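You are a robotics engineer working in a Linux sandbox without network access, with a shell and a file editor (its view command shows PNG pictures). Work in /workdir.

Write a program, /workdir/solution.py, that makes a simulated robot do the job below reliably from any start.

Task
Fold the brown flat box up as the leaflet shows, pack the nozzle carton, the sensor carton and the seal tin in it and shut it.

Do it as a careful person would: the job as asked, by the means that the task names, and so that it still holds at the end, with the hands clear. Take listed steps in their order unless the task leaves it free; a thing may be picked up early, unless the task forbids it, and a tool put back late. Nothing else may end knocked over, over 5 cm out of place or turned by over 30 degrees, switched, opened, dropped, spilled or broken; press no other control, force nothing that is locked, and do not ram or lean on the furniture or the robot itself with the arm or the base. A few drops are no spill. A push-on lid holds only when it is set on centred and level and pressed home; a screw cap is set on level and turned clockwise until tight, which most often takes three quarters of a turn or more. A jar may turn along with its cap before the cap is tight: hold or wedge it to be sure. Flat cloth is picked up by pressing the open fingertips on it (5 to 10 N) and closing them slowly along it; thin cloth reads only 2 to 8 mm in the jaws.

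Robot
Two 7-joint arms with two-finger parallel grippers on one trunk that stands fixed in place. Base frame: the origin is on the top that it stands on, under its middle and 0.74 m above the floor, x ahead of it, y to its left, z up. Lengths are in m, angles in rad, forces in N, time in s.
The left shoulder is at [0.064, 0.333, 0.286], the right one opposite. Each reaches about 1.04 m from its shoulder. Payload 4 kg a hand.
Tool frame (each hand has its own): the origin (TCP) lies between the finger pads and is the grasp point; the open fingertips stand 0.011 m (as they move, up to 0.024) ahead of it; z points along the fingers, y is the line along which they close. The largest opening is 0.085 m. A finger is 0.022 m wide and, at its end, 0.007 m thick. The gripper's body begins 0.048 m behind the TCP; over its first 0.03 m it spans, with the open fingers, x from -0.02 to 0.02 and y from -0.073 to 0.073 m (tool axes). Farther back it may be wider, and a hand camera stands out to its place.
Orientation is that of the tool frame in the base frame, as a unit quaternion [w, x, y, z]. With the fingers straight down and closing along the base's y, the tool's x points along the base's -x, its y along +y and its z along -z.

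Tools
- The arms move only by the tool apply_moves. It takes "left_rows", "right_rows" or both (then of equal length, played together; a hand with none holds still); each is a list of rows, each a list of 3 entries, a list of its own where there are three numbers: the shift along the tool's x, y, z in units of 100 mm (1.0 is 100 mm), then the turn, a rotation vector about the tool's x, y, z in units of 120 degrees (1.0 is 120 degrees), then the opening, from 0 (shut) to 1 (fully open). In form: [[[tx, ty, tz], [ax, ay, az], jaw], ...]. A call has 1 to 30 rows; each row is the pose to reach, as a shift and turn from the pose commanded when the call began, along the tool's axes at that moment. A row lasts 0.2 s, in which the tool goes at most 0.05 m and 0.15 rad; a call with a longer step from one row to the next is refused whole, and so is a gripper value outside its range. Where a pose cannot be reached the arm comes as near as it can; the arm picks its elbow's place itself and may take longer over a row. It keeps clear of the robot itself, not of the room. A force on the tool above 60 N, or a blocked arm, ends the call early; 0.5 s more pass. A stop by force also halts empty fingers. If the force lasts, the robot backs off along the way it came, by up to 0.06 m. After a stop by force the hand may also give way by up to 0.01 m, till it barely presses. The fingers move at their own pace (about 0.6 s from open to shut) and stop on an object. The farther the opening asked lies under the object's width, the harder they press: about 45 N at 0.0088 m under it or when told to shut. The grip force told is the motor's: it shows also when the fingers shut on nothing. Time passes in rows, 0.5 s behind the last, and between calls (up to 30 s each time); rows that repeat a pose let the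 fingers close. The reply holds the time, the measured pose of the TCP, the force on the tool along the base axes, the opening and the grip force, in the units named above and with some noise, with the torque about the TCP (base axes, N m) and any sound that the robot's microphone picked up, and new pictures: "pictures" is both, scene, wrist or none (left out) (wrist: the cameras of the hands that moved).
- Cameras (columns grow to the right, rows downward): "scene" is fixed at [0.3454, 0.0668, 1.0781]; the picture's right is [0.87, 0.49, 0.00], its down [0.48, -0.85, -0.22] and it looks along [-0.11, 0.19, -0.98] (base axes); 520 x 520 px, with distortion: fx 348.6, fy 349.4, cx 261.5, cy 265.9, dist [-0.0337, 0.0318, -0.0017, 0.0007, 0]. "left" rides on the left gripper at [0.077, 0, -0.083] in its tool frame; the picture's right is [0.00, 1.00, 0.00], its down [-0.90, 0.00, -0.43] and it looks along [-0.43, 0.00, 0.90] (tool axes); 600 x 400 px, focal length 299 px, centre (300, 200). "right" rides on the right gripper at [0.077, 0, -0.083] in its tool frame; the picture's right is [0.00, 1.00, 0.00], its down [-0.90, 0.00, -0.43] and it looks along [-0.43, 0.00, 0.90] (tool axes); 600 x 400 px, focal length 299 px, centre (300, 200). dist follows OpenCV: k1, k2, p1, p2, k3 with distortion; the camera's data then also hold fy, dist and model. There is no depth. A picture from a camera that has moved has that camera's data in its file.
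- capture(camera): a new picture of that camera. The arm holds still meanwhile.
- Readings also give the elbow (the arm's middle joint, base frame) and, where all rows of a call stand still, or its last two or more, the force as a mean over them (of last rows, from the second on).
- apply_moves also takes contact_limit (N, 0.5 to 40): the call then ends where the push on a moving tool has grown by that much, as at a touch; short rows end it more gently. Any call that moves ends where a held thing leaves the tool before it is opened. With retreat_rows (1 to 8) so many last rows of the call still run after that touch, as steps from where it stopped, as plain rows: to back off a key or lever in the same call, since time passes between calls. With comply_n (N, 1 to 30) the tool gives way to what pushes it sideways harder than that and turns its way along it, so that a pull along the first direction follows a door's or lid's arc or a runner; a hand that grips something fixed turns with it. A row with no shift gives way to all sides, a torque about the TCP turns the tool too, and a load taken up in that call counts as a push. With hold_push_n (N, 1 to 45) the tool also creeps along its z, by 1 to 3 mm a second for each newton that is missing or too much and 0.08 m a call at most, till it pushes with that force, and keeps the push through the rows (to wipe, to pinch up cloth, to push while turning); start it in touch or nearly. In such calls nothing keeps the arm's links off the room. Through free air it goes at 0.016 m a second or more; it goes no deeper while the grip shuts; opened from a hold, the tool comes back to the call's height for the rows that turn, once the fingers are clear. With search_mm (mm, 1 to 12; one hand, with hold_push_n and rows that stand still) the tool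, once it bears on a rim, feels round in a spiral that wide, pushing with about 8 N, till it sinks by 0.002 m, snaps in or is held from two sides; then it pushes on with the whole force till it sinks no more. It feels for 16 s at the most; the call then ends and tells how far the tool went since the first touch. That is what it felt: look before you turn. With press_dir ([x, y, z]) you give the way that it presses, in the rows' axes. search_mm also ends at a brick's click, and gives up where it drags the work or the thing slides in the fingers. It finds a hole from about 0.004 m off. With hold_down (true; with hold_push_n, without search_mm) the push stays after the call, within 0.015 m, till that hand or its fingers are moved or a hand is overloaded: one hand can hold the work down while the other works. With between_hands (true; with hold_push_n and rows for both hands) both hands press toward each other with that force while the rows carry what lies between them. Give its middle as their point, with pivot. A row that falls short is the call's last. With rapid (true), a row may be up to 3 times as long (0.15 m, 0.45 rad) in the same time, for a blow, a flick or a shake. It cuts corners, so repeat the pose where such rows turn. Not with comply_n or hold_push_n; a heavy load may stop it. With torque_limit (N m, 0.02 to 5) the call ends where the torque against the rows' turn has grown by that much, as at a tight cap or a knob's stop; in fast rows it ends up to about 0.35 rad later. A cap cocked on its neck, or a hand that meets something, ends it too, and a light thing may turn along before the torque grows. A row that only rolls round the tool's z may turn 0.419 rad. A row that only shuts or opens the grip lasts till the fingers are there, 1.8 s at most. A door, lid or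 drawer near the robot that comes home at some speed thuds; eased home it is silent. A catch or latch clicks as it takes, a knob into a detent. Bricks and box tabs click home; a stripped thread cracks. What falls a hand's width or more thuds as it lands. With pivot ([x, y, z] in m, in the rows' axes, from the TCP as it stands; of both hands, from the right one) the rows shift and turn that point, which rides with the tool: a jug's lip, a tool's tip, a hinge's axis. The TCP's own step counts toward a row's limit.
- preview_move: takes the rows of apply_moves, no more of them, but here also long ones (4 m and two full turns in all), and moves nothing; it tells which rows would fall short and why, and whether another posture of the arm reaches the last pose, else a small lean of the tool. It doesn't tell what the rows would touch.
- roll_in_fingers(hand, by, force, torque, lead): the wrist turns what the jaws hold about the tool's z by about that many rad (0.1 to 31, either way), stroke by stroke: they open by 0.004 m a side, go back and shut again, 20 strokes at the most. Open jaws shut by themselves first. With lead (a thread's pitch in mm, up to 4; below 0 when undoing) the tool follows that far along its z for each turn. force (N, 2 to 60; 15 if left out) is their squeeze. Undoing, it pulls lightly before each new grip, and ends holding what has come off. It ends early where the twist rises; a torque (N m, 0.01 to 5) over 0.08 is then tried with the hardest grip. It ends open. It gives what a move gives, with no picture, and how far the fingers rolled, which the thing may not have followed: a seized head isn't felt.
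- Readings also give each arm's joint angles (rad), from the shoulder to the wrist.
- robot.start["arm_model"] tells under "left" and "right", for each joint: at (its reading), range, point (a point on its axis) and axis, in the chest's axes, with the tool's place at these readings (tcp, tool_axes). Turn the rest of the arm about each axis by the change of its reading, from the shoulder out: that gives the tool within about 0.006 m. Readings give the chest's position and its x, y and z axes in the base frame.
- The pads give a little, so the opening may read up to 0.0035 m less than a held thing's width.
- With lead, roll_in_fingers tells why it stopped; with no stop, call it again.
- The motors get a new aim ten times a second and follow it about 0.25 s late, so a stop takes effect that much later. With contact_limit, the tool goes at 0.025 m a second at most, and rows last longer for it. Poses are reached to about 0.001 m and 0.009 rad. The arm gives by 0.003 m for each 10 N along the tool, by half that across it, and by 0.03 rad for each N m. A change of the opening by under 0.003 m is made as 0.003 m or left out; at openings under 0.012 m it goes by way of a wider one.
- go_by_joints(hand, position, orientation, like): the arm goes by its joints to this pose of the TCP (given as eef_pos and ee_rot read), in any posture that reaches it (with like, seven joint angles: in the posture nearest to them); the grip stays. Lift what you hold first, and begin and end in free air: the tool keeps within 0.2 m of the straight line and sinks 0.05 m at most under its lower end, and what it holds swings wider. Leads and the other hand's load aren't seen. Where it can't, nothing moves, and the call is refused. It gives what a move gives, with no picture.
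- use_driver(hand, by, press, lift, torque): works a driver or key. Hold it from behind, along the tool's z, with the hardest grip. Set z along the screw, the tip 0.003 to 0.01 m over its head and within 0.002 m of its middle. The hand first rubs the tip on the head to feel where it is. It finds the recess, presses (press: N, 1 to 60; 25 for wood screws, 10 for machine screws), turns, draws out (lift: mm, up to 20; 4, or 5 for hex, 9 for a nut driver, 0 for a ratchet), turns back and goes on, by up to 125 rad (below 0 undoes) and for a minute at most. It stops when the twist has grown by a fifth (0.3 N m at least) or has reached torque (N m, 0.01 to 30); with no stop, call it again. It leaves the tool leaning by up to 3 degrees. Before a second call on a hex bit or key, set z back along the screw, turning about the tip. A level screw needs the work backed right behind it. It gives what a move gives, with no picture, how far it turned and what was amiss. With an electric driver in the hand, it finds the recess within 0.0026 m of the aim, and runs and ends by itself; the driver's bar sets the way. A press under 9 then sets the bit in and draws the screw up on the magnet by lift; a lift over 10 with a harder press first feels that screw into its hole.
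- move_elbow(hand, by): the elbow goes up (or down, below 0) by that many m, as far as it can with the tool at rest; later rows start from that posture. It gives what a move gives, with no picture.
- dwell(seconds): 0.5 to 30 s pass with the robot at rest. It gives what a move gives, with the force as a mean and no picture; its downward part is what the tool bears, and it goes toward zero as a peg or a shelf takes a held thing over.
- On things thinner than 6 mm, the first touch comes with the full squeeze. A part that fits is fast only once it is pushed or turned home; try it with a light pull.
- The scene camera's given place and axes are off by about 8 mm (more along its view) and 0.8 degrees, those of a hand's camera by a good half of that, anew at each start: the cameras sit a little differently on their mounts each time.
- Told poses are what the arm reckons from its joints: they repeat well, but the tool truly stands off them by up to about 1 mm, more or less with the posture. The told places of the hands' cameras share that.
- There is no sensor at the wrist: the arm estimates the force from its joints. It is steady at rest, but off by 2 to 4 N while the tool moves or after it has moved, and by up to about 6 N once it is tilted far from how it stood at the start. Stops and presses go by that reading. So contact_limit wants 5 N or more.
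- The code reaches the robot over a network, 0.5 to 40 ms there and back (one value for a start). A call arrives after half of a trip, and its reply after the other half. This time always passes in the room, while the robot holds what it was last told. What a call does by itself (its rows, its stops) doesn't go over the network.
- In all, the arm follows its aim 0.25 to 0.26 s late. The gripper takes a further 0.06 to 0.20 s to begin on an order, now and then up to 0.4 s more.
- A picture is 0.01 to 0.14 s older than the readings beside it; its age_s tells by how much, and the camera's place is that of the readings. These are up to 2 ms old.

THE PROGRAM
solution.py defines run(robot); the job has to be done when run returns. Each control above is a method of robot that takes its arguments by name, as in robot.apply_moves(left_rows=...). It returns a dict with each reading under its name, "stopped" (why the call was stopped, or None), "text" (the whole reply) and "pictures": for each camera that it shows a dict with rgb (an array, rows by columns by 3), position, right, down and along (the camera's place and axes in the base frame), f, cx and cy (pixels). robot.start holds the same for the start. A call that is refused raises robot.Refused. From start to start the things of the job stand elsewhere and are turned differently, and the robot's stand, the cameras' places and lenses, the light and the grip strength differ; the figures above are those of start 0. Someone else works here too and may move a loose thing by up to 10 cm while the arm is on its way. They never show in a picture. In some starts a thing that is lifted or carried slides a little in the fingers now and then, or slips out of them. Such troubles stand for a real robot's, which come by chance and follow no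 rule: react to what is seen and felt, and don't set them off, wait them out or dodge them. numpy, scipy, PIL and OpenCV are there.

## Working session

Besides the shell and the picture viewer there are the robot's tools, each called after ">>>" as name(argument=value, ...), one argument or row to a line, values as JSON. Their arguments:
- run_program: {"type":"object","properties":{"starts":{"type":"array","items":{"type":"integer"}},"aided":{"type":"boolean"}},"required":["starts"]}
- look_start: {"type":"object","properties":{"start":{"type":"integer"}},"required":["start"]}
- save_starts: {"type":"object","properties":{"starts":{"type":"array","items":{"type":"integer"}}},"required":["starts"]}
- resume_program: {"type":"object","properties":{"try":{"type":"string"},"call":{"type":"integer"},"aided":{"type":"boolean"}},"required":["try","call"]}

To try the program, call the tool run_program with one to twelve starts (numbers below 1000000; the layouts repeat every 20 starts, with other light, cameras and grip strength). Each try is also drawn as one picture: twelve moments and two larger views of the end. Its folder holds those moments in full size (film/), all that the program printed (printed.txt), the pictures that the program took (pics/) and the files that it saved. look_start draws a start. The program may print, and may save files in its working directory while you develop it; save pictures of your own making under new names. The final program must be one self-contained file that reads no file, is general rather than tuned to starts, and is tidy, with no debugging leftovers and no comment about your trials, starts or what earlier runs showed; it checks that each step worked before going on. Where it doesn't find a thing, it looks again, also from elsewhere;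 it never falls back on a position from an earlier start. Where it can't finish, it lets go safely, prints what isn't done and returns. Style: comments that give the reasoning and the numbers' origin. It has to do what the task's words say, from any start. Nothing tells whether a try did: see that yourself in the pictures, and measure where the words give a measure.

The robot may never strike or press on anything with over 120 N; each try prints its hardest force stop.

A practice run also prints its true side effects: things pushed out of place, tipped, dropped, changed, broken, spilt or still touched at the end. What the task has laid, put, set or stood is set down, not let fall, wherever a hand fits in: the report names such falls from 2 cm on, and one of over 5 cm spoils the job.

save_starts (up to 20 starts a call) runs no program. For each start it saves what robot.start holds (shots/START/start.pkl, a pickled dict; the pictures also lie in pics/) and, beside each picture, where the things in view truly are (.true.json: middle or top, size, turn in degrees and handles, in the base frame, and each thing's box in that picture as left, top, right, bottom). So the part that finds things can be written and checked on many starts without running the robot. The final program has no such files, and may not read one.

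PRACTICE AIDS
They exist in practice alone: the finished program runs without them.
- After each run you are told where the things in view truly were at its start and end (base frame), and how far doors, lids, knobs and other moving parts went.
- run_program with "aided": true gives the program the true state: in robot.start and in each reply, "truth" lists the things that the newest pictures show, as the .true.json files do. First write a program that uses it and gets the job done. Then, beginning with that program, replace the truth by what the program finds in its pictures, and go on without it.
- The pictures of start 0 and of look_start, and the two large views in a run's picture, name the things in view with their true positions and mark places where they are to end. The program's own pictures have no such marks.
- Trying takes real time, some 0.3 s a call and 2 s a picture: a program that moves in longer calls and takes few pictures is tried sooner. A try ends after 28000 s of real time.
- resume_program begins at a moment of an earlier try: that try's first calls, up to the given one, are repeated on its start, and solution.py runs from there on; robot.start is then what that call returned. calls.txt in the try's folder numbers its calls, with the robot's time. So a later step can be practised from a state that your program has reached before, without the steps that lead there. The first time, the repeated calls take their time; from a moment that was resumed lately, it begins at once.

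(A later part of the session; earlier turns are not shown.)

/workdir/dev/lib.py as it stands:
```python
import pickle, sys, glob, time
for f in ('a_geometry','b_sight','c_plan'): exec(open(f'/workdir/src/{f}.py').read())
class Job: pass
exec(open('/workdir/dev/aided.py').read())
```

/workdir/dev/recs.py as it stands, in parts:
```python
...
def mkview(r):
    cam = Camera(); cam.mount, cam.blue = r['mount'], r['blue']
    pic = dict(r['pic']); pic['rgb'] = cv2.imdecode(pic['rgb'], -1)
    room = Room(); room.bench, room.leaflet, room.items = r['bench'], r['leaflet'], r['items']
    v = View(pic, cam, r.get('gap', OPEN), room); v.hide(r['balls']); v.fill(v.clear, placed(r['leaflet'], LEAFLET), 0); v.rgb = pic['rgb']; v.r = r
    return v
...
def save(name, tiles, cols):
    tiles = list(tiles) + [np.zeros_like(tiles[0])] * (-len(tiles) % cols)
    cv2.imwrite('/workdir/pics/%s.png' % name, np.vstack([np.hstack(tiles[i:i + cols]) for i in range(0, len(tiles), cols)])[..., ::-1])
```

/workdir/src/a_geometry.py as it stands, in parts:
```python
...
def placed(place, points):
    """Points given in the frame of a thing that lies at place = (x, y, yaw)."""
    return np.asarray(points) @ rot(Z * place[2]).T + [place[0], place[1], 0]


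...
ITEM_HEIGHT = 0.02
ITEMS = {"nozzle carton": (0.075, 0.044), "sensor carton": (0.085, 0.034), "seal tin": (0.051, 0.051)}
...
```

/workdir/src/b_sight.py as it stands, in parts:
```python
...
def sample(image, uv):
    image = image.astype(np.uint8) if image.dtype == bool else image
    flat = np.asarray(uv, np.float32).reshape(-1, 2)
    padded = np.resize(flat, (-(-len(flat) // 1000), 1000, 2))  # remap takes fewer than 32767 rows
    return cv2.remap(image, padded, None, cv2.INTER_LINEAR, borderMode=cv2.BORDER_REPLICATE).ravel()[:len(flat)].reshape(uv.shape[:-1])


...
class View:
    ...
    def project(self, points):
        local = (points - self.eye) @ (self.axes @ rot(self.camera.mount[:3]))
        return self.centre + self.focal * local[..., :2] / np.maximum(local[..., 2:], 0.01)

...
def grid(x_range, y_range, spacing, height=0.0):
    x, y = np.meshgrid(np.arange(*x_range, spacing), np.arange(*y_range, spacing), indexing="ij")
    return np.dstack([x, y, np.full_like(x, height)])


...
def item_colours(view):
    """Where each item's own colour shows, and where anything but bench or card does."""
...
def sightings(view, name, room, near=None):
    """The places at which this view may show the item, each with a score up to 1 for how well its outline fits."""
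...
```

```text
truly, at the end (base frame, m): brown flat box middle [0.263, 0.143, 0.002], turned 180.0 degrees; nozzle carton middle [0.222, 0.249, 0.038], turned 88.0 degrees; brown flat box inside top [0.263, 0.141, 0.003], turned 180.0 degrees; sensor carton middle [0.241, -0.569, 0.01], turned -87.0 degrees; seal tin middle [0.009, 0.16, 0.01], turned -123.0 degrees; brown flat box wall top middle [0.263, 0.221, 0.051], turned to 80.6 degrees (shut 90.0, open 0.0); brown flat box front wall middle [0.263, 0.224, 0.026], turned to 89.5 degrees (shut 90.0, open 0.0); brown flat box inner wall middle [0.263, 0.217, 0.027], turned to 98.4 degrees (shut 90.0, open 0.0); brown flat box left side middle [0.349, 0.142, 0.026], turned to 91.1 degrees (shut 90.0, open 0.0); brown flat box right side middle [0.177, 0.143, 0.026], turned to 90.3 degrees (shut 90.0, open 0.0); brown flat box left back ear middle [0.321, 0.066, 0.026], turned to 94.2 degrees (shut 90.0, open 0.0); leaflet middle [0.483, -0.116, 0.133], turned -90.0 degrees; brown flat box lid flap middle [0.262, -0.15, 0.019], turned to 63.1 degrees (shut 90.0, open 0.0); brown flat box right back ear middle [0.204, 0.067, 0.026], turned to 94.9 degrees (shut 90.0, open 0.0); brown flat box right lid wing middle [0.183, -0.068, 0.02], turned to 96.3 degrees (shut 90.0, open 0.0); brown flat box left lid wing middle [0.343, -0.068, 0.02], turned to 95.9 degrees (shut 90.0, open 0.0)
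truly, parts that move: brown flat box left front ear turns from 90 (shut) to 0 (open) degrees: -0 at the start, -78.9 to 163 on the way, 89.6 at the end; brown flat box inner wall turns from 90 (shut) to 0 (open) degrees: 0 at the start, 0 to 109 on the way, 98.4 at the end; brown flat box wall top turns from 90 (shut) to 0 (open) degrees: -0 at the start, -0.3 to 95.6 on the way, 80.6 at the end; brown flat box front wall turns from 90 (shut) to 0 (open) degrees: -0 at the start, -0.6 to 90 on the way, 89.5 at the end; brown flat box left side turns from 90 (shut) to 0 (open) degrees: 0 at the start, 0 to 161.1 on the way, 91.1 at the end; brown flat box left back ear turns from 90 (shut) to 0 (open) degrees: 0 at the start, -78.9 to 161 on the way, 94.2 at the end; brown flat box left lid wing turns from 90 (shut) to 0 (open) degrees: 0 at the start, 0 to 163.4 on the way, 95.9 at the end; brown flat box right front ear turns from 90 (shut) to 0 (open) degrees: -0 at the start, -78.8 to 163.1 on the way, 89.6 at the end
4 be+=-44 
#211 bear+(r18) be+=95 moved[-12 15 -7]
#242 bear-(r18) s-=83 be-=95 moved[17 -1 6]
#269 fear-(l18) s-=91 fe-=96 
#305 fear+(l7) s+=90 fe+=95 
#320 slide[230 50 180] 
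#341 front(l9) front=23 
#378 inner(l15) front=90 top=76 inner=103 fe+=90 fe-=90 
#400 seat top=81 inner=98 heard: click, click
#429 wing+(l15) w+=96 
#457 flap(r14) flap=63 
#473 slide[275 175 152] 
#507 wing-(r17) w-=96 
#524 slide[260 175 173] 
   !! #528 right hand : row 1 (row 1: the arm would meet the other arm; short by 0.037 m and 0.
Looking again: the right hand did not reach its pose.
#533 NOZZ(r-4) 
   !! #537 right hand : row 12 (row 12: the arm would meet the other arm; short by 0.006 m and 
Looking again: the right hand did not reach its pose.
#543 NOZZ(r-6) 
   !! #551 right hand : row 1 (row 1: the arm would meet the other arm; short by 0.038 m and 0.
Looking again: the right hand did not reach its pose.
#556 NOZZ(r-8) 
   !! #560 right hand : row 12 (row 12: the arm would meet the other arm; short by 0.006 m and 
Looking again: the right hand did not reach its pose.
#566 NOZZ(r-11) 
#589 slide[260 150 180] 
Looking again: stopped in row 6 (right hand): the held thing left the tool.
#608 NOZZ(r-4) moved[3 -7 0]
Looking again: the nozzle carton is not in sight.
#649 MISSED-nozz MISSED-nozz 
Looking again: the nozzle carton is not in sight.
#692 MISSED-nozz MISSED-nozz 
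Looking again: the nozzle carton is not in sight.
#735 MISSED-nozz MISSED-nozz 
Looking again: the nozzle carton is not in sight.
#778 MISSED-nozz MISSED-nozz 
Looking again: the nozzle carton is not in sight.
#821 MISSED-nozz MISSED-nozz 
Looking again: the nozzle carton is not in sight.
#864 MISSED-nozz MISSED-nozz 
Looking again: the nozzle carton is not in sight.
#908 MISSED-nozz MISSED-nozz 
Looking again: the nozzle carton is not in sight.
#951 MISSED-nozz MISSED-nozz 
Looking again: the nozzle carton is not in sight.
#994 MISSED-nozz MISSED-nozz 
Looking again: the nozzle carton is not in sight.
#1037 MISSED-nozz MISSED-nozz 
Looking again: the nozzle carton is not in sight.
#1080 MISSED-nozz MISSED-nozz 
Looking again: the nozzle carton is not in sight.
#1123 MISSED-nozz MISSED-nozz 
Looking again: the nozzle carton is not in sight.
#1166 MISSED-nozz MISSED-nozz 
Looking again: the nozzle carton is not in sight.
#1209 MISSED-nozz MISSED-nozz 
Looking again: the nozzle carton is not in sight.
GAVE UP too much has gone wrong [['nozzle carton'], ['sensor carton'], ['seal tin'], ['back'], ['lid']]

start 24: the program ran to its end; ended at 816 s after 398 calls; force stops 0; side effects: kit box is still touched; kit box back is still touched; picture: runs/070_start24/film.png
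truly, at the start (base frame, m): brown flat box middle [0.154, 0.076, 0.002], turned -179.0 degrees; nozzle carton middle [0.256, 0.361, 0.01], turned -96.0 degrees; sensor carton middle [0.161, -0.355, 0.01], turned 72.0 degrees; seal tin middle [0.157, 0.362, 0.01], turned 157.0 degrees; leaflet middle [0.433, 0.003, 0.133], turned -103.0 degrees; brown flat box left side middle [0.266, 0.078, 0.002], turned to 0.0 degrees (shut 90.0, open 0.0); brown flat box left back ear middle [0.267, -0.028, 0.002], turned to 0.0 degrees (shut 90.0, open 0.0); brown flat box left front ear middle [0.264, 0.185, 0.002], turned to -0.0 degrees (shut 90.0, open 0.0); brown flat box left lid wing middle [0.258, -0.133, 0.002], turned to 0.0 degrees (shut 90.0, open 0.0); brown flat box back wall middle [0.156, -0.03, 0.002], turned to -0.0 degrees (shut 90.0, open 0.0); brown flat box front wall middle [0.153, 0.182, 0.002], turned to -0.0 degrees (shut 90.0, open 0.0); brown flat box lid middle [0.157, -0.131, 0.002], turned to 0.0 degrees (shut 90.0, open 0.0); brown flat box wall top middle [0.153, 0.21, 0.002], turned to -0.0 degrees (shut 90.0, open 0.0); brown flat box inner wall middle [0.152, 0.238, 0.002], turned to 0.0 degrees (shut 90.0, open 0.0); brown flat box right side middle [0.043, 0.075, 0.002], turned to 0.0 degrees (shut 90.0, open 0.0); brown flat box right back ear middle [0.045, -0.031, 0.002], turned to 0.0 degrees (shut 90.0, open 0.0)
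truly, at the end (base frame, m): brown flat box middle [0.183, -0.125, 0.001], turned -172.0 degrees; nozzle carton middle [0.256, 0.361, 0.01], turned -96.0 degrees; brown flat box inside top [0.183, -0.126, 0.003], turned -172.0 degrees; sensor carton middle [0.404, -0.506, 0.01], turned 112.0 degrees; seal tin middle [0.157, 0.362, 0.01], turned 157.0 degrees; brown flat box back wall middle [0.198, -0.23, 0.001], turned to 0.1 degrees (shut 90.0, open 0.0); brown flat box left back ear middle [0.252, -0.191, 0.026], turned to 95.3 degrees (shut 90.0, open 0.0); brown flat box right back ear middle [0.136, -0.209, 0.025], turned to 93.8 degrees (shut 90.0, open 0.0); brown flat box left side middle [0.268, -0.112, 0.026], turned to 90.7 degrees (shut 90.0, open 0.0); brown flat box lid middle [0.212, -0.33, 0.002], turned to -0.0 degrees (shut 90.0, open 0.0); brown flat box right side middle [0.098, -0.137, 0.026], turned to 91.5 degrees (shut 90.0, open 0.0); brown flat box left lid wing middle [0.313, -0.319, 0.002], turned to 0.1 degrees (shut 90.0, open 0.0); brown flat box inner wall middle [0.172, -0.051, 0.028], turned to 103.1 degrees (shut 90.0, open 0.0); brown flat box wall top middle [0.172, -0.047, 0.051], turned to 75.9 degrees (shut 90.0, open 0.0); brown flat box left front ear middle [0.228, -0.039, 0.026], turned to 89.6 degrees (shut 90.0, open 0.0); brown flat box front wall middle [0.171, -0.044, 0.026], turned to 89.6 degrees (shut 90.0, open 0.0)
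truly, parts that move: brown flat box left side turns from 90 (shut) to 0 (open) degrees: 0 at the start, 0 to 161.2 on the way, 90.7 at the end; brown flat box left back ear turns from 90 (shut) to 0 (open) degrees: 0 at the start, -78.9 to 163.2 on the way, 95.3 at the end; brown flat box left front ear turns from 90 (shut) to 0 (open) degrees: -0 at the start, -78.9 to 159.6 on the way, 89.6 at the end; brown flat box left lid wing turns from 90 (shut) to 0 (open) degrees: 0 at the start, 0 to 0.1 on the way, 0.1 at the end; brown flat box back wall turns from 90 (shut) to 0 (open) degrees: -0 at the start, -0.2 to 0.2 on the way, 0.1 at the end; brown flat box front wall turns from 90 (shut) to 0 (open) degrees: -0 at the start, -0.1 to 89.9 on the way, 89.6 at the end; brown flat box lid turns from 90 (shut) to 0 (open) degrees: 0 at the start, -0.3 to 0.1 on the way, -0 at the end; brown flat box wall top turns from 90 (shut) to 0 (open) degrees: -0 at the start, -0.3 to 91.4 on the way, 75.9 at the end
the arm would meet the other arm; short by 0.015 m and 0.0
Looking again: the left hand did not reach its pose.
   !! #370 left hand : row 1 (row 1: the arm would meet the other arm; short by 0.015 m and 0.0
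Looking again: the left hand did not reach its pose.
   !! #372 left hand : row 1 (row 1: the arm would meet the other arm; short by 0.015 m and 0.0
Looking again: the left hand did not reach its pose.
   !! #374 left hand : row 1 (row 1: the arm would meet the other arm; short by 0.015 m and 0.0
Looking again: the left hand did not reach its pose.
   !! #376 left hand : row 1 (row 1: the arm would meet the other arm; short by 0.015 m and 0.0
Looking again: the left hand did not reach its pose.
   !! #378 left hand : row 1 (row 1: the arm would meet the other arm; short by 0.015 m and 0.0
Looking again: the left hand did not reach its pose.
   !! #380 left hand : row 1 (row 1: the arm would meet the other arm; short by 0.015 m and 0.0
Looking again: the left hand did not reach its pose.
   !! #382 left hand : row 1 (row 1: the arm would meet the other arm; short by 0.015 m and 0.0
Looking again: the left hand did not reach its pose.
   !! #384 left hand : row 1 (row 1: the arm would meet the other arm; short by 0.015 m and 0.0
Looking again: the left hand did not reach its pose.
   !! #386 left hand : row 1 (row 1: the arm would meet the other arm; short by 0.015 m and 0.0
Looking again: the left hand did not reach its pose.
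   !! #388 left hand : row 1 (row 1: the arm would meet the other arm; short by 0.015 m and 0.0
Looking again: the left hand did not reach its pose.
   !! #390 left hand : row 1 (row 1: the arm would meet the other arm; short by 0.015 m and 0.0
Looking again: the left hand did not reach its pose.
   !! #392 left hand : row 1 (row 1: the arm would meet the other arm; short by 0.015 m and 0.0
Looking again: the left hand did not reach its pose.
   !! #394 left hand : row 1 (row 1: the arm would meet the other arm; short by 0.015 m and 0.0
Looking again: the left hand did not reach its pose.
   !! #396 left hand : row 1 (row 1: the arm would meet the other arm; short by 0.015 m and 0.0
Looking again: the left hand did not reach its pose.
   !! #398 left hand : row 1 (row 1: the arm would meet the other arm; short by 0.015 m and 0.0
Looking again: the left hand did not reach its pose.
GAVE UP too much has gone wrong [['inner'], ['seat'], ['wing+', 'wing-', 'flap'], ['nozzle carton'], ['sensor carton'], ['seal tin'], ['back'], ['lid']]

start 27: the program ran to its end; ended at 405 s after 222 calls; force stops 0; side effects: none; picture: runs/070_start27/film.png
truly, at the start (base frame, m): brown flat box middle [0.079, -0.152, 0.002], turned 177.0 degrees; nozzle carton middle [0.252, 0.242, 0.01], turned -10.0 degrees; brown flat box inside top [0.079, -0.154, 0.003], turned 177.0 degrees; sensor carton middle [0.145, -0.624, 0.01], turned 179.0 degrees; leaflet middle [0.415, -0.102, 0.133], turned -72.0 degrees; brown flat box left front ear middle [0.196, -0.051, 0.002], turned to -0.0 degrees (shut 90.0, open 0.0); brown flat box left side middle [0.19, -0.158, 0.002], turned to 0.0 degrees (shut 90.0, open 0.0); brown flat box left back ear middle [0.185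, -0.263, 0.002], turned to 0.0 degrees (shut 90.0, open 0.0); brown flat box front wall middle [0.085, -0.046, 0.002], turned to -0.0 degrees (shut 90.0, open 0.0); brown flat box wall top middle [0.086, -0.018, 0.002], turned to -0.0 degrees (shut 90.0, open 0.0); brown flat box inner wall middle [0.088, 0.009, 0.002], turned to 0.0 degrees (shut 90.0, open 0.0); brown flat box back wall middle [0.074, -0.258, 0.002], turned to -0.0 degrees (shut 90.0, open 0.0); brown flat box left lid wing middle [0.169, -0.367, 0.002], turned to 0.0 degrees (shut 90.0, open 0.0)
truly, at the end (base frame, m): brown flat box middle [0.075, -0.153, 0.002], turned 177.0 degrees; nozzle carton middle [0.252, 0.242, 0.01], turned -10.0 degrees; brown flat box inside top [0.075, -0.155, 0.003], turned 177.0 degrees; sensor carton middle [0.145, -0.624, 0.01], turned 179.0 degrees; seal tin middle [-0.003, 0.165, 0.01], turned 97.0 degrees; end guide middle [0.175, 0.7, 0.009], turned -93.0 degrees; brown flat box left front ear middle [0.189, -0.059, 0.024], turned to -42.7 degrees (shut 90.0, open 0.0); brown flat box inner wall middle [0.083, 0.008, 0.002], turned to -0.0 degrees (shut 90.0, open 0.0); end guide middle [0.174, 0.79, 0.009], turned -87.0 degrees; brown flat box wall top middle [0.082, -0.019, 0.002], turned to -0.0 degrees (shut 90.0, open 0.0); brown flat box front wall middle [0.08, -0.047, 0.002], turned to 0.1 degrees (shut 90.0, open 0.0); white kitting board middle [0.04, 0.74, 0.006], turned -90.0 degrees; leaflet middle [0.415, -0.102, 0.133], turned -72.0 degrees; brown flat box left side middle [0.164, -0.158, 0.026], turned to 83.1 degrees (shut 90.0, open 0.0); brown flat box right front ear middle [-0.031, -0.04, 0.002], turned to 0.3 degrees (shut 90.0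, open 0.0)
truly, parts that move: brown flat box left front ear turns from 90 (shut) to 0 (open) degrees: -0 at the start, -78 to -0 on the way, -42.7 at the end; brown flat box left side turns from 90 (shut) to 0 (open) degrees: 0 at the start, 0 to 160.7 on the way, 83.1 at the end; brown flat box left back ear turns from 90 (shut) to 0 (open) degrees: 0 at the start, -77.9 to 0.2 on the way, -42.9 at the end; brown flat box front wall turns from 90 (shut) to 0 (open) degrees: -0 at the start, -0 to 0.2 on the way, 0.1 at the end; brown flat box wall top turns from 90 (shut) to 0 (open) degrees: -0 at the start, -0 to -0 on the way, -0 at the end; brown flat box inner wall turns from 90 (shut) to 0 (open) degrees: 0 at the start, 0 to 0 on the way, -0 at the end; brown flat box back wall turns from 90 (shut) to 0 (open) degrees: -0 at the start, -0 to 0.1 on the way, -0 at the end; brown flat box left lid wing turns from 90 (shut) to 0 (open) degrees: 0 at the start, 0 to 0 on the way, -0 at the end
survey t=76 [  79. -152.  177.] ['nozzle carton', 'sensor carton', 'seal tin']
#92 side-(r-3) s-=83 fe-=-43 be-=-43 
Looking again: the nozzle carton is not where it was.
#112 NOZZ(r14) MISSED-nozz 
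Looking again: the nozzle carton is not where it was.
#133 NOZZ(r14) MISSED-nozz 
Looking again: the nozzle carton is not where it was.
#155 NOZZ(r14) MISSED-nozz 
Looking again: the nozzle carton is not where it was.
#176 NOZZ(r14) MISSED-nozz 
Looking again: the nozzle carton is not where it was.
#197 NOZZ(r15) MISSED-nozz 
Looking again: the nozzle carton is not where it was.
#219 NOZZ(r14) MISSED-nozz 
GAVE UP 6 tries at the nozzle carton aside failed [['side+'], ['front ear+', 'front ear-', 'back ear+', 'back ear-'], ['front'], ['inner'], ['seat'], ['wing+', 'wing-', 'flap'], ['nozzle carton'], ['sensor carton'], ['seal tin'], ['back'], ['lid']]

start 31: the program ran to its end; ended at 1493 s after 737 calls; force stops 0; side effects: none; picture: runs/070_start31/film.png
truly, at the start (base frame, m): brown flat box middle [0.035, 0.154, 0.002], turned -5.0 degrees; nozzle carton middle [0.051, -0.226, 0.01], turned -27.0 degrees; brown flat box inside top [0.035, 0.155, 0.003], turned -5.0 degrees; seal tin middle [0.103, -0.123, 0.01], turned 84.0 degrees; brown flat box right front ear middle [0.137, 0.037, 0.002], turned to -0.0 degrees (shut 90.0, open 0.0); brown flat box right side middle [0.146, 0.144, 0.002], turned to 0.0 degrees (shut 90.0, open 0.0); brown flat box right lid wing middle [0.154, 0.355, 0.002], turned to 0.0 degrees (shut 90.0, open 0.0); brown flat box right back ear middle [0.155, 0.249, 0.002], turned to 0.0 degrees (shut 90.0, open 0.0)
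truly, at the end (base frame, m): brown flat box middle [0.144, -0.05, 0.002], turned 1.0 degrees; nozzle carton middle [0.051, -0.226, 0.01], turned -27.0 degrees; brown flat box inside top [0.144, -0.048, 0.003], turned 1.0 degrees; sensor carton middle [-0.014, 0.645, 0.01], turned -22.0 degrees; seal tin middle [-0.16, 0.541, 0.01], turned -142.0 degrees; brown flat box wall top middle [0.145, -0.128, 0.051], turned to 80.9 degrees (shut 90.0, open 0.0); brown flat box left side middle [0.058, -0.051, 0.026], turned to 91.5 degrees (shut 90.0, open 0.0); brown flat box inner wall middle [0.145, -0.125, 0.027], turned to 98.2 degrees (shut 90.0, open 0.0); brown flat box front wall middle [0.145, -0.132, 0.026], turned to 89.5 degrees (shut 90.0, open 0.0); brown flat box left back ear middle [0.085, 0.025, 0.025], turned to 96.0 degrees (shut 90.0, open 0.0); brown flat box right side middle [0.23, -0.049, 0.026], turned to 91.4 degrees (shut 90.0, open 0.0); brown flat box right back ear middle [0.202, 0.026, 0.025], turned to 95.8 degrees (shut 90.0, open 0.0); brown flat box back wall middle [0.143, 0.056, 0.002], turned to -0.0 degrees (shut 90.0, open 0.0); white kitting board middle [0.06, -0.74, 0.006], turned 90.0 degrees; brown flat box left lid wing middle [0.061, 0.16, 0.02], turned to 95.4 degrees (shut 90.0, open 0.0)
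truly, parts that move: brown flat box right front ear turns from 90 (shut) to 0 (open) degrees: -0 at the start, -78.9 to 155.2 on the way, 89.6 at the end; brown flat box right side turns from 90 (shut) to 0 (open) degrees: 0 at the start, 0 to 161.3 on the way, 91.4 at the end; brown flat box right lid wing turns from 90 (shut) to 0 (open) degrees: 0 at the start, 0 to 164.2 on the way, 95.9 at the end; brown flat box right back ear turns from 90 (shut) to 0 (open) degrees: 0 at the start, -78.9 to 164.1 on the way, 95.8 at the end; brown flat box lid flap turns from 90 (shut) to 0 (open) degrees: 0 at the start, 0 to 117.8 on the way, 66.8 at the end; brown flat box lid turns from 90 (shut) to 0 (open) degrees: 0 at the start, -0.9 to 0.2 on the way, 0 at the end; brown flat box front wall turns from 90 (shut) to 0 (open) degrees: -0 at the start, -0 to 90 on the way, 89.5 at the end; brown flat box wall top turns from 90 (shut) to 0 (open) degrees: -0 at the start, -0 to 90.3 on the way, 80.9 at the end
survey t=84 [ 37. 153. 355.] ['nozzle carton', 'sensor carton', 'seal tin']
#80 slide[140 100 355] moved[14 3 3]
#89 slide[140 150 359] 
#128 side+(l6) shift[-5 2 -1] CONFIRM[-4 1] shift[5 -3 1] s+=84 fe+=-44 be+=-44 
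#149 slide[80 75 304] s+=90 
#181 side-(r-7) s-=87 fe-=-43 be-=-40 moved[7 -5 2]
#206 bear+(l9) be+=97 
#224 slide[110 125 395] 
#252 fear+(l16) fe+=90 
#267 slide[95 275 367] 
#285 fear-(r0) fe-=95 
#300 slide[110 100 395] 
#333 bear-(r-4) be-=97 
#358 front(l4) front=26 
#374 slide[140 50 360] 
#411 inner(r6) front=90 top=74 inner=105 fe-=90 
#424 seat top=81 inner=98 heard: click, click
#458 slide[110 -100 339] 
#494 flap(l16) shift[5 0 0] flap=68 
#527 wing+(l13) w+=96 
#559 wing-(r6) moved[37 -23 -6]
#576 slide[140 -50 360] PLACE[1 -3 0]
#605 wing-(r7) shift[4 4 1] CONFIRM[4 1] shift[-5 -1 -1] w-=95 PLACE[1 -2 1] moved[6 -3 2]
   !! #618 left hand : row 1 (row 1: the arm would meet the other arm; short by 0.037 m and 0.0
Looking again: the left hand did not reach its pose.
#628 NOZZ(l1) 
   !! #640 left hand : row 1 (row 1: the arm would meet the other arm; short by 0.037 m and 0.0
Looking again: the left hand did not reach its pose.
#649 NOZZ(l-4) PLACE[2 -3 0]
   !! #661 left hand : row 1 (row 1: the arm would meet the other arm; short by 0.037 m and 0.0
Looking again: the left hand did not reach its pose.
#670 NOZZ(l-9) PLACE[2 -3 0]
   !! #682 left hand : row 1 (row 1: the arm would meet the other arm; short by 0.037 m and 0.0
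Looking again: the left hand did not reach its pose.
#692 NOZZ(l-14) PLACE[3 -2 0]
   !! #704 left hand : row 1 (row 1: the arm would meet the other arm; short by 0.038 m and 0.0
Looking again: the left hand did not reach its pose.
#713 NOZZ(l-19) PLACE[2 -3 0]
   !! #725 left hand : row 1 (row 1: the arm would meet the other arm; short by 0.038 m and 0.0
Looking again: the left hand did not reach its pose.
#734 NOZZ(l-24) PLACE[2 -3 0]
GAVE UP 6 tries at the nozzle carton failed [['nozzle carton'], ['sensor carton'], ['seal tin'], ['back'], ['lid']]

start 38: the program ran to its end; ended at 1279 s after 618 calls; force stops 0; side effects: none; picture: runs/070_start38/film.png
truly, at the start (base frame, m): brown flat box middle [0.142, 0.131, 0.002], turned -173.0 degrees; nozzle carton middle [0.309, 0.386, 0.01], turned -166.0 degrees; brown flat box inside top [0.142, 0.129, 0.003], turned -173.0 degrees; sensor carton middle [0.32, -0.278, 0.01], turned 134.0 degrees; seal tin middle [0.15, 0.532, 0.01], turned 4.0 degrees; leaflet middle [0.447, 0.084, 0.133], turned -72.0 degrees; brown flat box left back ear middle [0.265, 0.04, 0.002], turned to 0.0 degrees (shut 90.0, open 0.0); brown flat box left side middle [0.252, 0.145, 0.002], turned to 0.0 degrees (shut 90.0, open 0.0); brown flat box left lid wing middle [0.268, -0.065, 0.002], turned to 0.0 degrees (shut 90.0, open 0.0); brown flat box back wall middle [0.155, 0.025, 0.002], turned to -0.0 degrees (shut 90.0, open 0.0); brown flat box left front ear middle [0.238, 0.251, 0.002], turned to -0.0 degrees (shut 90.0, open 0.0); brown flat box lid middle [0.168, -0.075, 0.002], turned to 0.0 degrees (shut 90.0, open 0.0); brown flat box front wall middle [0.128, 0.236, 0.002], turned to -0.0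 degrees (shut 90.0, open 0.0)
truly, at the end (base frame, m): brown flat box back wall middle [0.238, -0.062, 0.026], turned to 87.6 degrees (shut 90.0, open 0.0); brown flat box lid middle [0.229, 0.013, 0.05], turned to 92.5 degrees (shut 90.0, open 0.0); brown flat box left lid wing middle [0.309, 0.026, 0.032], turned to 91.9 degrees (shut 90.0, open 0.0); brown flat box left side middle [0.313, 0.031, 0.026], turned to 91.4 degrees (shut 90.0, open 0.0); brown flat box right lid wing middle [0.147, 0.006, 0.032], turned to 91.2 degrees (shut 90.0, open 0.0); brown flat box right side middle [0.143, 0.009, 0.026], turned to 91.0 degrees (shut 90.0, open 0.0); leaflet middle [0.447, 0.084, 0.133], turned -72.0 degrees; brown flat box wall top middle [0.218, 0.098, 0.051], turned to 81.0 degrees (shut 90.0, open 0.0); brown flat box lid flap middle [0.219, 0.09, 0.03], turned to 87.2 degrees (shut 90.0, open 0.0); brown flat box inner wall middle [0.218, 0.094, 0.027], turned to 98.0 degrees (shut 90.0, open 0.0); brown flat box front wall middle [0.218, 0.101, 0.026], turned to 89.5 degrees (shut 90.0, open 0.0)
truly, parts that move: brown flat box left back ear turns from 90 (shut) to 0 (open) degrees: 0 at the start, -77 to 160.7 on the way, 91.4 at the end; brown flat box left side turns from 90 (shut) to 0 (open) degrees: 0 at the start, 0 to 160.9 on the way, 91.4 at the end; brown flat box left lid wing turns from 90 (shut) to 0 (open) degrees: 0 at the start, 0 to 157.4 on the way, 91.9 at the end; brown flat box back wall turns from 90 (shut) to 0 (open) degrees: -0 at the start, -0.3 to 90.6 on the way, 87.6 at the end; brown flat box left front ear turns from 90 (shut) to 0 (open) degrees: -0 at the start, -78.5 to 160.9 on the way, 89.6 at the end; brown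 flat box lid turns from 90 (shut) to 0 (open) degrees: 0 at the start, -0.5 to 92.5 on the way, 92.5 at the end; brown flat box front wall turns from 90 (shut) to 0 (open) degrees: -0 at the start, -0.1 to 90.4 on the way, 89.5 at the end; brown flat box inner wall turns from 90 (shut) to 0 (open) degrees: 0 at the start, 0 to 110.3 on the way, 98 at the end
survey t=78 [142. 133. 187.] ['nozzle carton', 'sensor carton', 'seal tin']
#87 slide[245 -150 187] moved[-2 9 -2]
#105 slide[245 -150 185] moved[3 8 -2]
#124 slide[245 -150 183] moved[7 6 -3]
#143 slide[230 -150 180] moved[10 2 -4]
#179 side+(l6) s+=83 fe+=-44 be+=-44 
#215 side-(r5) s-=85 fe-=-43 be-=-43 
#238 bear-(r17) be-=93 
#261 fear+(l14) s+=92 fe+=95 
#285 fear-(l8) fe-=94 
#303 slide[260 -100 215] 
#325 bear+(r13) be+=95 
#347 front(l9) front=22 
#378 inner(l20) front=90 top=75 inner=104 fe+=90 fe-=90 
#395 seat top=81 inner=98 heard: click, click
#423 flap(r16) flap=68 
#448 wing+(r9) CONFIRM[1 4] w+=91 
#462 slide[230 25 187] 
#500 wing-(r12) w-=92 
#523 NOZZ(l14) 
#547 SENS(l6) 
#570 SEAL(l13) 
#591 back(r12) back=22 flap=55 
#618 lid(r9) shift[0 4 0] CONFIRM[1 6] back=88 lid=92 flap=87 be+=91 
DONE t=1279

start 39: the program ran to its end; ended at 1531 s after 721 calls; force stops 0; side effects: none; picture: runs/070_start39/film.png
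truly, at the start (base frame, m): brown flat box middle [0.138, 0.144, 0.002], turned -170.0 degrees; nozzle carton middle [0.234, 0.364, 0.01], turned 148.0 degrees; brown flat box inside top [0.138, 0.142, 0.003], turned -170.0 degrees; sensor carton middle [0.29, -0.267, 0.01], turned -81.0 degrees; leaflet middle [0.435, 0.078, 0.133], turned -77.0 degrees; brown flat box left back ear middle [0.266, 0.06, 0.002], turned to 0.0 degrees (shut 90.0, open 0.0); brown flat box left lid wing middle [0.274, -0.045, 0.002], turned to 0.0 degrees (shut 90.0, open 0.0); brown flat box left side middle [0.247, 0.164, 0.002], turned to 0.0 degrees (shut 90.0, open 0.0); brown flat box back wall middle [0.157, 0.039, 0.002], turned to -0.0 degrees (shut 90.0, open 0.0); brown flat box lid middle [0.175, -0.06, 0.002], turned to 0.0 degrees (shut 90.0, open 0.0); brown flat box left front ear middle [0.228, 0.269, 0.002], turned to -0.0 degrees (shut 90.0, open 0.0); brown flat box lid flap middle [0.192, -0.155, 0.002], turned to 0.0 degrees (shut 90.0, open 0.0)
truly, at the end (base frame, m): brown flat box middle [0.274, -0.15, 0.002], turned -173.0 degrees; nozzle carton middle [0.234, 0.364, 0.01], turned 148.0 degrees; brown flat box inside top [0.274, -0.152, 0.003], turned -173.0 degrees; sensor carton middle [0.442, 0.42, 0.01], turned 13.0 degrees; brown flat box inner wall middle [0.26, -0.035, 0.039], turned to 63.9 degrees (shut 90.0, open 0.0); brown flat box right front ear middle [0.208, -0.079, 0.026], turned to 89.1 degrees (shut 90.0, open 0.0); brown flat box right side middle [0.188, -0.161, 0.026], turned to 90.0 degrees (shut 90.0, open 0.0); brown flat box right back ear middle [0.225, -0.233, 0.026], turned to 94.3 degrees (shut 90.0, open 0.0); brown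 flat box left front ear middle [0.321, -0.066, 0.025], turned to 91.1 degrees (shut 90.0, open 0.0); brown flat box wall top middle [0.259, -0.021, 0.018], turned to 51.6 degrees (shut 90.0, open 0.0); brown flat box front wall middle [0.262, -0.046, 0.008], turned to 15.1 degrees (shut 90.0, open 0.0); brown flat box left side middle [0.359, -0.14, 0.026], turned to 91.6 degrees (shut 90.0, open 0.0); brown flat box left back ear middle [0.342, -0.22, 0.025], turned to 92.1 degrees (shut 90.0, open 0.0); brown flat box lid flap middle [0.311, -0.452, 0.002], turned to 0.0 degrees (shut 90.0, open 0.0); brown flat box back wall middle [0.287, -0.256, 0.002], turned to 0.0 degrees (shut 90.0, open 0.0); brown flat box lid middle [0.299, -0.356, 0.002], turned to -0.0 degrees (shut 90.0, open 0.0)
truly, parts that move: brown flat box left back ear turns from 90 (shut) to 0 (open) degrees: 0 at the start, -76.3 to 158.8 on the way, 92.1 at the end; brown flat box left lid wing turns from 90 (shut) to 0 (open) degrees: 0 at the start, 0 to 0.4 on the way, 0.3 at the end; brown flat box left side turns from 90 (shut) to 0 (open) degrees: 0 at the start, 0 to 160.5 on the way, 91.6 at the end; brown flat box back wall turns from 90 (shut) to 0 (open) degrees: -0 at the start, -0.2 to 0.3 on the way, 0 at the end; brown flat box lid turns from 90 (shut) to 0 (open) degrees: 0 at the start, -0.2 to 0.3 on the way, -0 at the end; brown flat box left front ear turns from 90 (shut) to 0 (open) degrees: -0 at the start, -76.4 to 160.6 on the way, 91.1 at the end; brown flat box lid flap turns from 90 (shut) to 0 (open) degrees: 0 at the start, 0 to 0 on the way, 0 at the end; brown flat box inner wall turns from 90 (shut) to 0 (open) degrees: 0 at the start, 0 to 109.4 on the way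, 63.9 at the end
survey t=76 [139. 144. 190.] ['nozzle carton', 'sensor carton', 'seal tin']
#94 slide[245 -200 190] 
#111 slide[245 -200 188] 
#134 slide[245 -225 187] 
#155 slide[215 -150 184] moved[7 8 -4]
#187 side+(l5) s+=83 fe+=-43 be+=-43 
#202 slide[245 -225 194] s+=90 
#243 side-(r9) s-=83 fe-=-42 be-=-42 moved[-7 -5 0]
#268 bear-(r18) s-=87 be-=93 
#292 fear-(l16) fe-=94 
#318 fear+(l16) fe+=95 
#335 slide[230 -100 215] 
#358 bear+(r7) be+=95 
#377 front(l7) front=23 
#403 inner(l20) front=52 top=51 inner=64 fe+=90 fe-=89 SEEN inner=48 top=63
#433 inner(l20) front=15 SEEN inner=48 top=64
#457 inner(l20) top=40 inner=51 
#480 inner(l20) top=52 inner=64 SEEN inner=99 top=21
#500 slide[260 -175 180] SEEN inner=99 top=21
#529 front(l1) CONFIRM[3 -2] SEEN inner=99 top=21
#544 slide[155 -125 180] SEEN inner=99 top=21
#572 front(l-0) CONFIRM[2 -3] SEEN inner=99 top=21
#588 slide[245 -100 187] SEEN inner=99 top=21
#613 front(l-1) SEEN inner=99 top=21
#630 slide[230 -75 194] SEEN inner=99 top=21
#658 front(l-1) CONFIRM[4 -2] SEEN inner=99 top=21
#674 slide[230 -125 194] SEEN inner=99 top=21
#703 front(l-2) CONFIRM[4 -2] SEEN inner=99 top=21
#721 slide[275 -150 187] SEEN inner=99 top=21
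GAVE UP 6 tries at the front failed [['front'], ['inner'], ['seat'], ['wing+', 'wing-', 'flap'], ['nozzle carton'], ['sensor carton'], ['seal tin'], ['back'], ['lid']]

start 29: the program ran to its end; ended at 1452 s after 714 calls; force stops 0; side effects: none; picture: runs/070_start29/film.png
truly, at the start (base frame, m): brown flat box middle [0.153, -0.007, 0.002], turned -173.0 degrees; nozzle carton middle [0.187, 0.333, 0.01], turned -164.0 degrees; brown flat box inside top [0.153, -0.009, 0.003], turned -173.0 degrees; sensor carton middle [0.31, -0.507, 0.01], turned 53.0 degrees; seal tin middle [0.104, 0.237, 0.01], turned -148.0 degrees; leaflet middle [0.439, 0.006, 0.133], turned -87.0 degrees; brown flat box left back ear middle [0.275, -0.099, 0.002], turned to 0.0 degrees (shut 90.0, open 0.0); brown flat box left lid wing middle [0.277, -0.205, 0.002], turned to 0.0 degrees (shut 90.0, open 0.0); brown flat box left side middle [0.264, 0.006, 0.002], turned to 0.0 degrees (shut 90.0, open 0.0); brown flat box back wall middle [0.165, -0.113, 0.002], turned to -0.0 degrees (shut 90.0, open 0.0); brown flat box lid middle [0.177, -0.213, 0.002], turned to 0.0 degrees (shut 90.0, open 0.0); brown flat box left front ear middle [0.251, 0.112, 0.002], turned to -0.0 degrees (shut 90.0, open 0.0); brown flat box lid flap middle [0.188, -0.309, 0.002], turned to 0.0 degrees (shut 90.0, open 0.0); brown flat box inner wall middle [0.135, 0.154, 0.002], turned to 0.0 degrees (shut 90.0, open 0.0); brown flat box wall top middle [0.138, 0.126, 0.002], turned to -0.0 degrees (shut 90.0, open 0.0); brown flat box front wall middle [0.141, 0.099, 0.002], turned to -0.0 degrees (shut 90.0, open 0.0)
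truly, at the end (base frame, m): brown flat box lid middle [0.17, -0.035, 0.051], turned to 91.7 degrees (shut 90.0, open 0.0); brown flat box left back ear middle [0.237, -0.097, 0.026], turned to 91.9 degrees (shut 90.0, open 0.0); brown flat box back wall middle [0.179, -0.11, 0.026], turned to 87.6 degrees (shut 90.0, open 0.0); brown flat box left lid wing middle [0.25, -0.021, 0.033], turned to 92.6 degrees (shut 90.0, open 0.0); brown flat box left side middle [0.255, -0.017, 0.026], turned to 90.5 degrees (shut 90.0, open 0.0); leaflet middle [0.439, 0.006, 0.133], turned -87.0 degrees; brown flat box wall top middle [0.16, 0.05, 0.051], turned to 81.3 degrees (shut 90.0, open 0.0); brown flat box right lid wing middle [0.09, -0.041, 0.033], turned to 95.6 degrees (shut 90.0, open 0.0); brown flat box lid flap middle [0.161, 0.042, 0.032], turned to 87.9 degrees (shut 90.0, open 0.0); brown flat box right side middle [0.084, -0.038, 0.026], turned to 90.5 degrees (shut 90.0, open 0.0); brown flat box inner wall middle [0.16, 0.047, 0.027], turned to 97.7 degrees (shut 90.0, open 0.0); brown flat box front wall middle [0.159, 0.054, 0.026], turned to 89.5 degrees (shut 90.0, open 0.0)
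truly, parts that move: brown flat box left back ear turns from 90 (shut) to 0 (open) degrees: 0 at the start, -78.3 to 159.2 on the way, 91.9 at the end; brown flat box left lid wing turns from 90 (shut) to 0 (open) degrees: 0 at the start, 0 to 158.1 on the way, 92.6 at the end; brown flat box left side turns from 90 (shut) to 0 (open) degrees: 0 at the start, 0 to 160.8 on the way, 90.5 at the end; brown flat box back wall turns from 90 (shut) to 0 (open) degrees: -0 at the start, -1.2 to 90.6 on the way, 87.6 at the end; brown flat box lid turns from 90 (shut) to 0 (open) degrees: 0 at the start, -0.4 to 91.7 on the way, 91.7 at the end; brown flat box left front ear turns from 90 (shut) to 0 (open) degrees: -0 at the start, -78.4 to 160.4 on the way, 89.6 at the end; brown flat box lid flap turns from 90 (shut) to 0 (open) degrees: 0 at the start, 0 to 117.7 on the way, 87.9 at the end; brown flat box inner wall turns from 90 (shut) to 0 (open) degrees: 0 at the start, -0.4 to 108 on the way, 97.7 at the end
survey t=73 [153.  -8. 186.] ['nozzle carton', 'sensor carton', 'seal tin']
#74 slide[200 -125 186] 
#111 side+(l4) s+=88 fe+=-43 be+=-43 
#127 slide[155 -75 145] 
#157 side-(r9) s-=83 fe-=-43 be-=-43 
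#183 fear-(r13) s-=90 fe-=93 
#205 slide[200 -75 166] 
#232 bear-(r13) be-=70 moved[29 7 10]
#253 fear+(l16) s+=86 fe+=94 
#277 bear-(r13) be-=92 
#293 slide[215 25 173] 
#321 bear+(r5) be+=68 moved[-23 21 -11]
#338 slide[215 50 173] s+=90 
#362 bear+(r16) s+=76 be+=95 moved[-12 8 -6]
#376 upright s+=90 
#396 slide[185 -100 194] 
#417 front(l9) front=24 
#444 inner(l6) front=90 top=78 inner=101 
#461 seat heard: click, click
#490 flap(r13) flap=65 
#520 wing-(r6) shift[0 -5 0] w-=93 
#534 slide[230 50 180] 
#568 wing+(l15) w+=96 
#584 slide[170 -25 187] 
#602 NOZZ(l5) 
#631 SENS(r6) 
   !! #637 right hand : row 3 (row 3: the arm would meet the other arm; short by 0.022 m and 0.
Looking again: the right hand did not reach its pose.
#644 SEAL(r15) 
#665 SEAL(r11) 
#687 back(r6) back=23 flap=54 
#714 lid(r6) back=88 lid=92 flap=88 
DONE t=1452

start 34: the program ran to its end; ended at 1098 s after 540 calls; force stops 0; side effects: none; picture: runs/070_start34/film.png
truly, at the start (base frame, m): brown flat box middle [0.183, -0.018, 0.002], turned 172.0 degrees; nozzle carton middle [0.024, 0.158, 0.01], turned 94.0 degrees; brown flat box inside top [0.183, -0.02, 0.003], turned 172.0 degrees; sensor carton middle [0.224, -0.489, 0.01], turned -11.0 degrees; seal tin middle [0.172, 0.24, 0.01], turned -79.0 degrees; leaflet middle [0.452, -0.242, 0.133], turned -101.0 degrees; brown flat box left front ear middle [0.307, 0.073, 0.002], turned to -0.0 degrees (shut 90.0, open 0.0); brown flat box left lid wing middle [0.254, -0.24, 0.002], turned to 0.0 degrees (shut 90.0, open 0.0); brown flat box left side middle [0.293, -0.033, 0.002], turned to 0.0 degrees (shut 90.0, open 0.0); brown flat box inner wall middle [0.205, 0.142, 0.002], turned to 0.0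 degrees (shut 90.0, open 0.0); brown flat box wall top middle [0.201, 0.115, 0.002], turned to -0.0 degrees (shut 90.0, open 0.0); brown flat box front wall middle [0.197, 0.087, 0.002], turned to -0.0 degrees (shut 90.0, open 0.0); brown flat box left back ear middle [0.279, -0.138, 0.002], turned to 0.0 degrees (shut 90.0, open 0.0)
truly, at the end (base frame, m): brown flat box middle [0.288, 0.15, 0.002], turned 145.0 degrees; nozzle carton middle [0.024, 0.158, 0.01], turned 94.0 degrees; brown flat box inside top [0.287, 0.148, 0.003], turned 145.0 degrees; sensor carton middle [0.224, -0.489, 0.01], turned -11.0 degrees; seal tin middle [0.172, 0.24, 0.01], turned -79.0 degrees; brown flat box right lid wing middle [0.102, 0.023, 0.02], turned to 94.7 degrees (shut 90.0, open 0.0); brown flat box right back ear middle [0.198, 0.123, 0.026], turned to 100.7 degrees (shut 90.0, open 0.0); brown flat box right side middle [0.217, 0.199, 0.026], turned to 90.8 degrees (shut 90.0, open 0.0); brown flat box lid middle [0.17, -0.021, 0.002], turned to 0.1 degrees (shut 90.0, open 0.0); brown flat box lid flap middle [0.122, -0.09, 0.02], turned to 65.3 degrees (shut 90.0, open 0.0); brown flat box back wall middle [0.228, 0.062, 0.002], turned to -0.1 degrees (shut 90.0, open 0.0); brown flat box wall top middle [0.333, 0.214, 0.051], turned to 81.2 degrees (shut 90.0, open 0.0); brown flat box left back ear middle [0.292, 0.053, 0.025], turned to 91.6 degrees (shut 90.0, open 0.0); end guide middle [0.225, 0.75, 0.009], turned -93.0 degrees; brown flat box left lid wing middle [0.234, -0.069, 0.02], turned to 95.3 degrees (shut 90.0, open 0.0); brown flat box front wall middle [0.335, 0.217, 0.026], turned to 89.5 degrees (shut 90.0, open 0.0)
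truly, parts that move: brown flat box left front ear turns from 90 (shut) to 0 (open) degrees: -0 at the start, -50.9 to 162.8 on the way, 89.6 at the end; brown flat box left lid wing turns from 90 (shut) to 0 (open) degrees: 0 at the start, 0 to 162.6 on the way, 95.3 at the end; brown flat box left side turns from 90 (shut) to 0 (open) degrees: 0 at the start, 0 to 155.2 on the way, 91.4 at the end; brown flat box inner wall turns from 90 (shut) to 0 (open) degrees: 0 at the start, -0.1 to 109.8 on the way, 97.8 at the end; brown flat box wall top turns from 90 (shut) to 0 (open) degrees: -0 at the start, -0 to 92.6 on the way, 81.2 at the end; brown flat box front wall turns from 90 (shut) to 0 (open) degrees: -0 at the start, -1.4 to 90.3 on the way, 89.5 at the end; brown flat box left back ear turns from 90 (shut) to 0 (open) degrees: 0 at the start, -60.3 to 159.1 on the way, 91.6 at the end; brown flat box lid flap turns from 90 (shut) to 0 (open) degrees: 0 at the start, 0 to 114 on the way, 65.3 at the end
survey t=76 [183. -18. 172.] ['nozzle carton', 'sensor carton', 'seal tin']
#100 side-(l10) s-=88 fe-=-27 be-=-33 
#117 slide[260 0 166] 
#149 side+(l11) s+=86 fe+=-44 be+=-44 
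#181 fear-(l18) fe-=95 
#209 bear+(r8) s+=82 be+=101 moved[-13 6 -6]
#237 bear-(r18) s-=75 be-=92 moved[18 -1 6]
#268 fear+(l7) s+=91 fe+=95 
#283 upright s-=90 
#309 front(l6) front=23 
#331 inner(l20) front=90 top=73 inner=106 fe+=90 fe-=90 
#341 seat top=81 inner=98 heard: click, click
#375 wing+(l12) w+=95 
#404 flap(r12) flap=65 
#420 slide[290 150 145] 
#454 wing-(r17) w-=95 
Looking again: the nozzle carton is not where it was.
#467 NOZZ(r14) MISSED-nozz 
Looking again: the nozzle carton is not where it was.
#481 NOZZ(r15) MISSED-nozz 
Looking again: the nozzle carton is not where it was.
#495 NOZZ(r15) MISSED-nozz 
Looking again: the nozzle carton is not where it was.
#509 NOZZ(r15) MISSED-nozz 
Looking again: the nozzle carton is not where it was.
#523 NOZZ(r15) MISSED-nozz 
Looking again: the nozzle carton is not where it was.
#538 NOZZ(r15) MISSED-nozz 
GAVE UP 6 tries at the nozzle carton failed [['nozzle carton'], ['sensor carton'], ['seal tin'], ['back'], ['lid']]
```

```bash
cd /workdir; cat > dev/m11.py <<'EOF'
exec(open('/workdir/dev/recs.py').read())
tiles = []
for a in sys.argv[1:]:
    run, n, name = a.split(':'); name = [k for k in ITEMS if k.startswith(name)][0]
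    R = pickle.load(open('/workdir/runs/%s/records.pkl' % run, 'rb')); r = [r for r in R if r['n'] >= int(n)][0]
    v = mkview(r); tr = r['truth'][2].get(name); print(a, r['n'], r['tag'], tr, sightings(v, name, v.room))
    own, fo = item_colours(v); m = np.dstack([fo * 200, own[name] * 200, v.clear * 120]).astype(np.uint8)
    u = np.clip(v.project(np.array([*tr[:2], 0.01])).astype(int), [150, 150], [450, 250]); tiles.append(np.hstack([x[u[1] - 150:u[1] + 150, u[0] - 150:u[0] + 150] for x in (v.rgb, m)]))
    top = v.project(placed(tr, grid((-0.025, 0.025), (-0.016, 0.016), 0.002, ITEM_HEIGHT)))
    print('  warm', np.percentile(sample(v.warm, top), [5, 25, 50, 75, 95]).round(2), 'green', np.percentile(sample(v.green, top), [5, 25, 50, 75, 95]).round(2), 'light', np.percentile(sample(v.light, top), [5, 25, 50, 75, 95]).round(2))
save('m11', tiles, 3)
EOF
python3 - <<'EOF'
import pickle
for run in ('070_start27', '070_start34', '070_start28'):
    R = pickle.load(open('/workdir/runs/%s/records.pkl' % run, 'rb')); print(run, [r['n'] for r in R if r['tag'] == 'carry'][:14])
EOF
head -c 1500 runs/070_start28/printed.txt; grep -v "Looking again\|!!" runs/070_start24/printed.txt; grep -m3 '!!' runs/070_start24/printed.txt
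```

```text
070_start27 [103, 124, 146, 167, 188, 210]
070_start34 [459, 473, 487, 501, 515, 529]
070_start28 [593]
survey t=97 [178. -40. 150.] ['nozzle carton', 'sensor carton', 'seal tin']
#100 side-(r16) s-=83 fe-=-44 be-=-44 
#116 slide[275 100 159] s-=90 
#149 side+(r11) s+=20 moved[7 -4 1]
#180 side+(r10) s+=85 fe+=-44 be+=-44 
#211 bear+(r18) be+=95 moved[-12 15 -7]
#242 bear-(r18) s-=83 be-=95 moved[17 -1 6]
#269 fear-(l18) s-=91 fe-=96 
#305 fear+(l7) s+=90 fe+=95 
#320 slide[230 50 180] 
#341 front(l9) front=23 
#378 inner(l15) front=90 top=76 inner=103 fe+=90 fe-=90 
#400 seat top=81 inner=98 heard: click, click
#429 wing+(l15) w+=96 
#457 flap(r14) flap=63 
#473 slide[275 175 152] 
#507 wing-(r17) w-=96 
#524 slide[260 175 173] 
   !! #528 right hand : row 1 (row 1: the arm would meet the other arm; short by 0.037 m and 0.
Looking again: the right hand did not reach its pose.
#533 NOZZ(r-4) 
   !! #537 right hand : row 12 (row 12: the arm would meet the other arm; short by 0.006 m and 
Looking again: the right hand did not reach its pose.
#543 NOZZ(r-6) 
   !! #551 right hand : row 1 (row 1: the arm would meet the other arm; short by 0.038 m and 0.
Looking again: the right hand did not reach its pose.
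#556 NOZZ(r-8) 
   !! #560 right hand : row 12 (row 12: the arm would meet the other arm; short by 0.006 m and 
Looking again: the right hand did not reach its pose.
#566 NOZZ(r-11) 
#589 slide[260 150 180] 
Looking again: stopped in row 6 (right hand): the held thing left the tool.
#608 NOZZ(r-4) moved[3 -7 0]
Looking again: the nozzle carton is not in sight.
#649 MISSED-nozz MIsurvey t=80 [154.  77. 181.] ['nozzle carton', 'sensor carton', 'seal tin']
#76 slide[125 100 181] 
#109 side-(l4) s-=85 fe-=-44 be-=-44 
#126 slide[200 125 159] s-=90 
#158 side+(r11) s+=83 fe+=-43 be+=-43 moved[6 -3 1]
#182 bear-(r14) be-=96 
#196 slide[170 125 131] 
#220 fear-(l16) fe-=93 
#251 bear+(r9) s+=88 be+=94 
#267 slide[170 -25 145] 
#288 fear+(l7) s+=92 fe+=95 
#325 slide[185 -125 187] 
#348 front(l9) front=23 
GAVE UP too much has gone wrong [['inner'], ['seat'], ['wing+', 'wing-', 'flap'], ['nozzle carton'], ['sensor carton'], ['seal tin'], ['back'], ['lid']]
   !! #360 left hand : row 5 (row 5: the arm would meet the other arm; short by 0.01 m and 0.0 
   !! #362 left hand : row 1 (row 1: the arm would meet the other arm; short by 0.015 m and 0.0
   !! #364 left hand : row 1 (row 1: the arm would meet the other arm; short by 0.015 m and 0.0
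```

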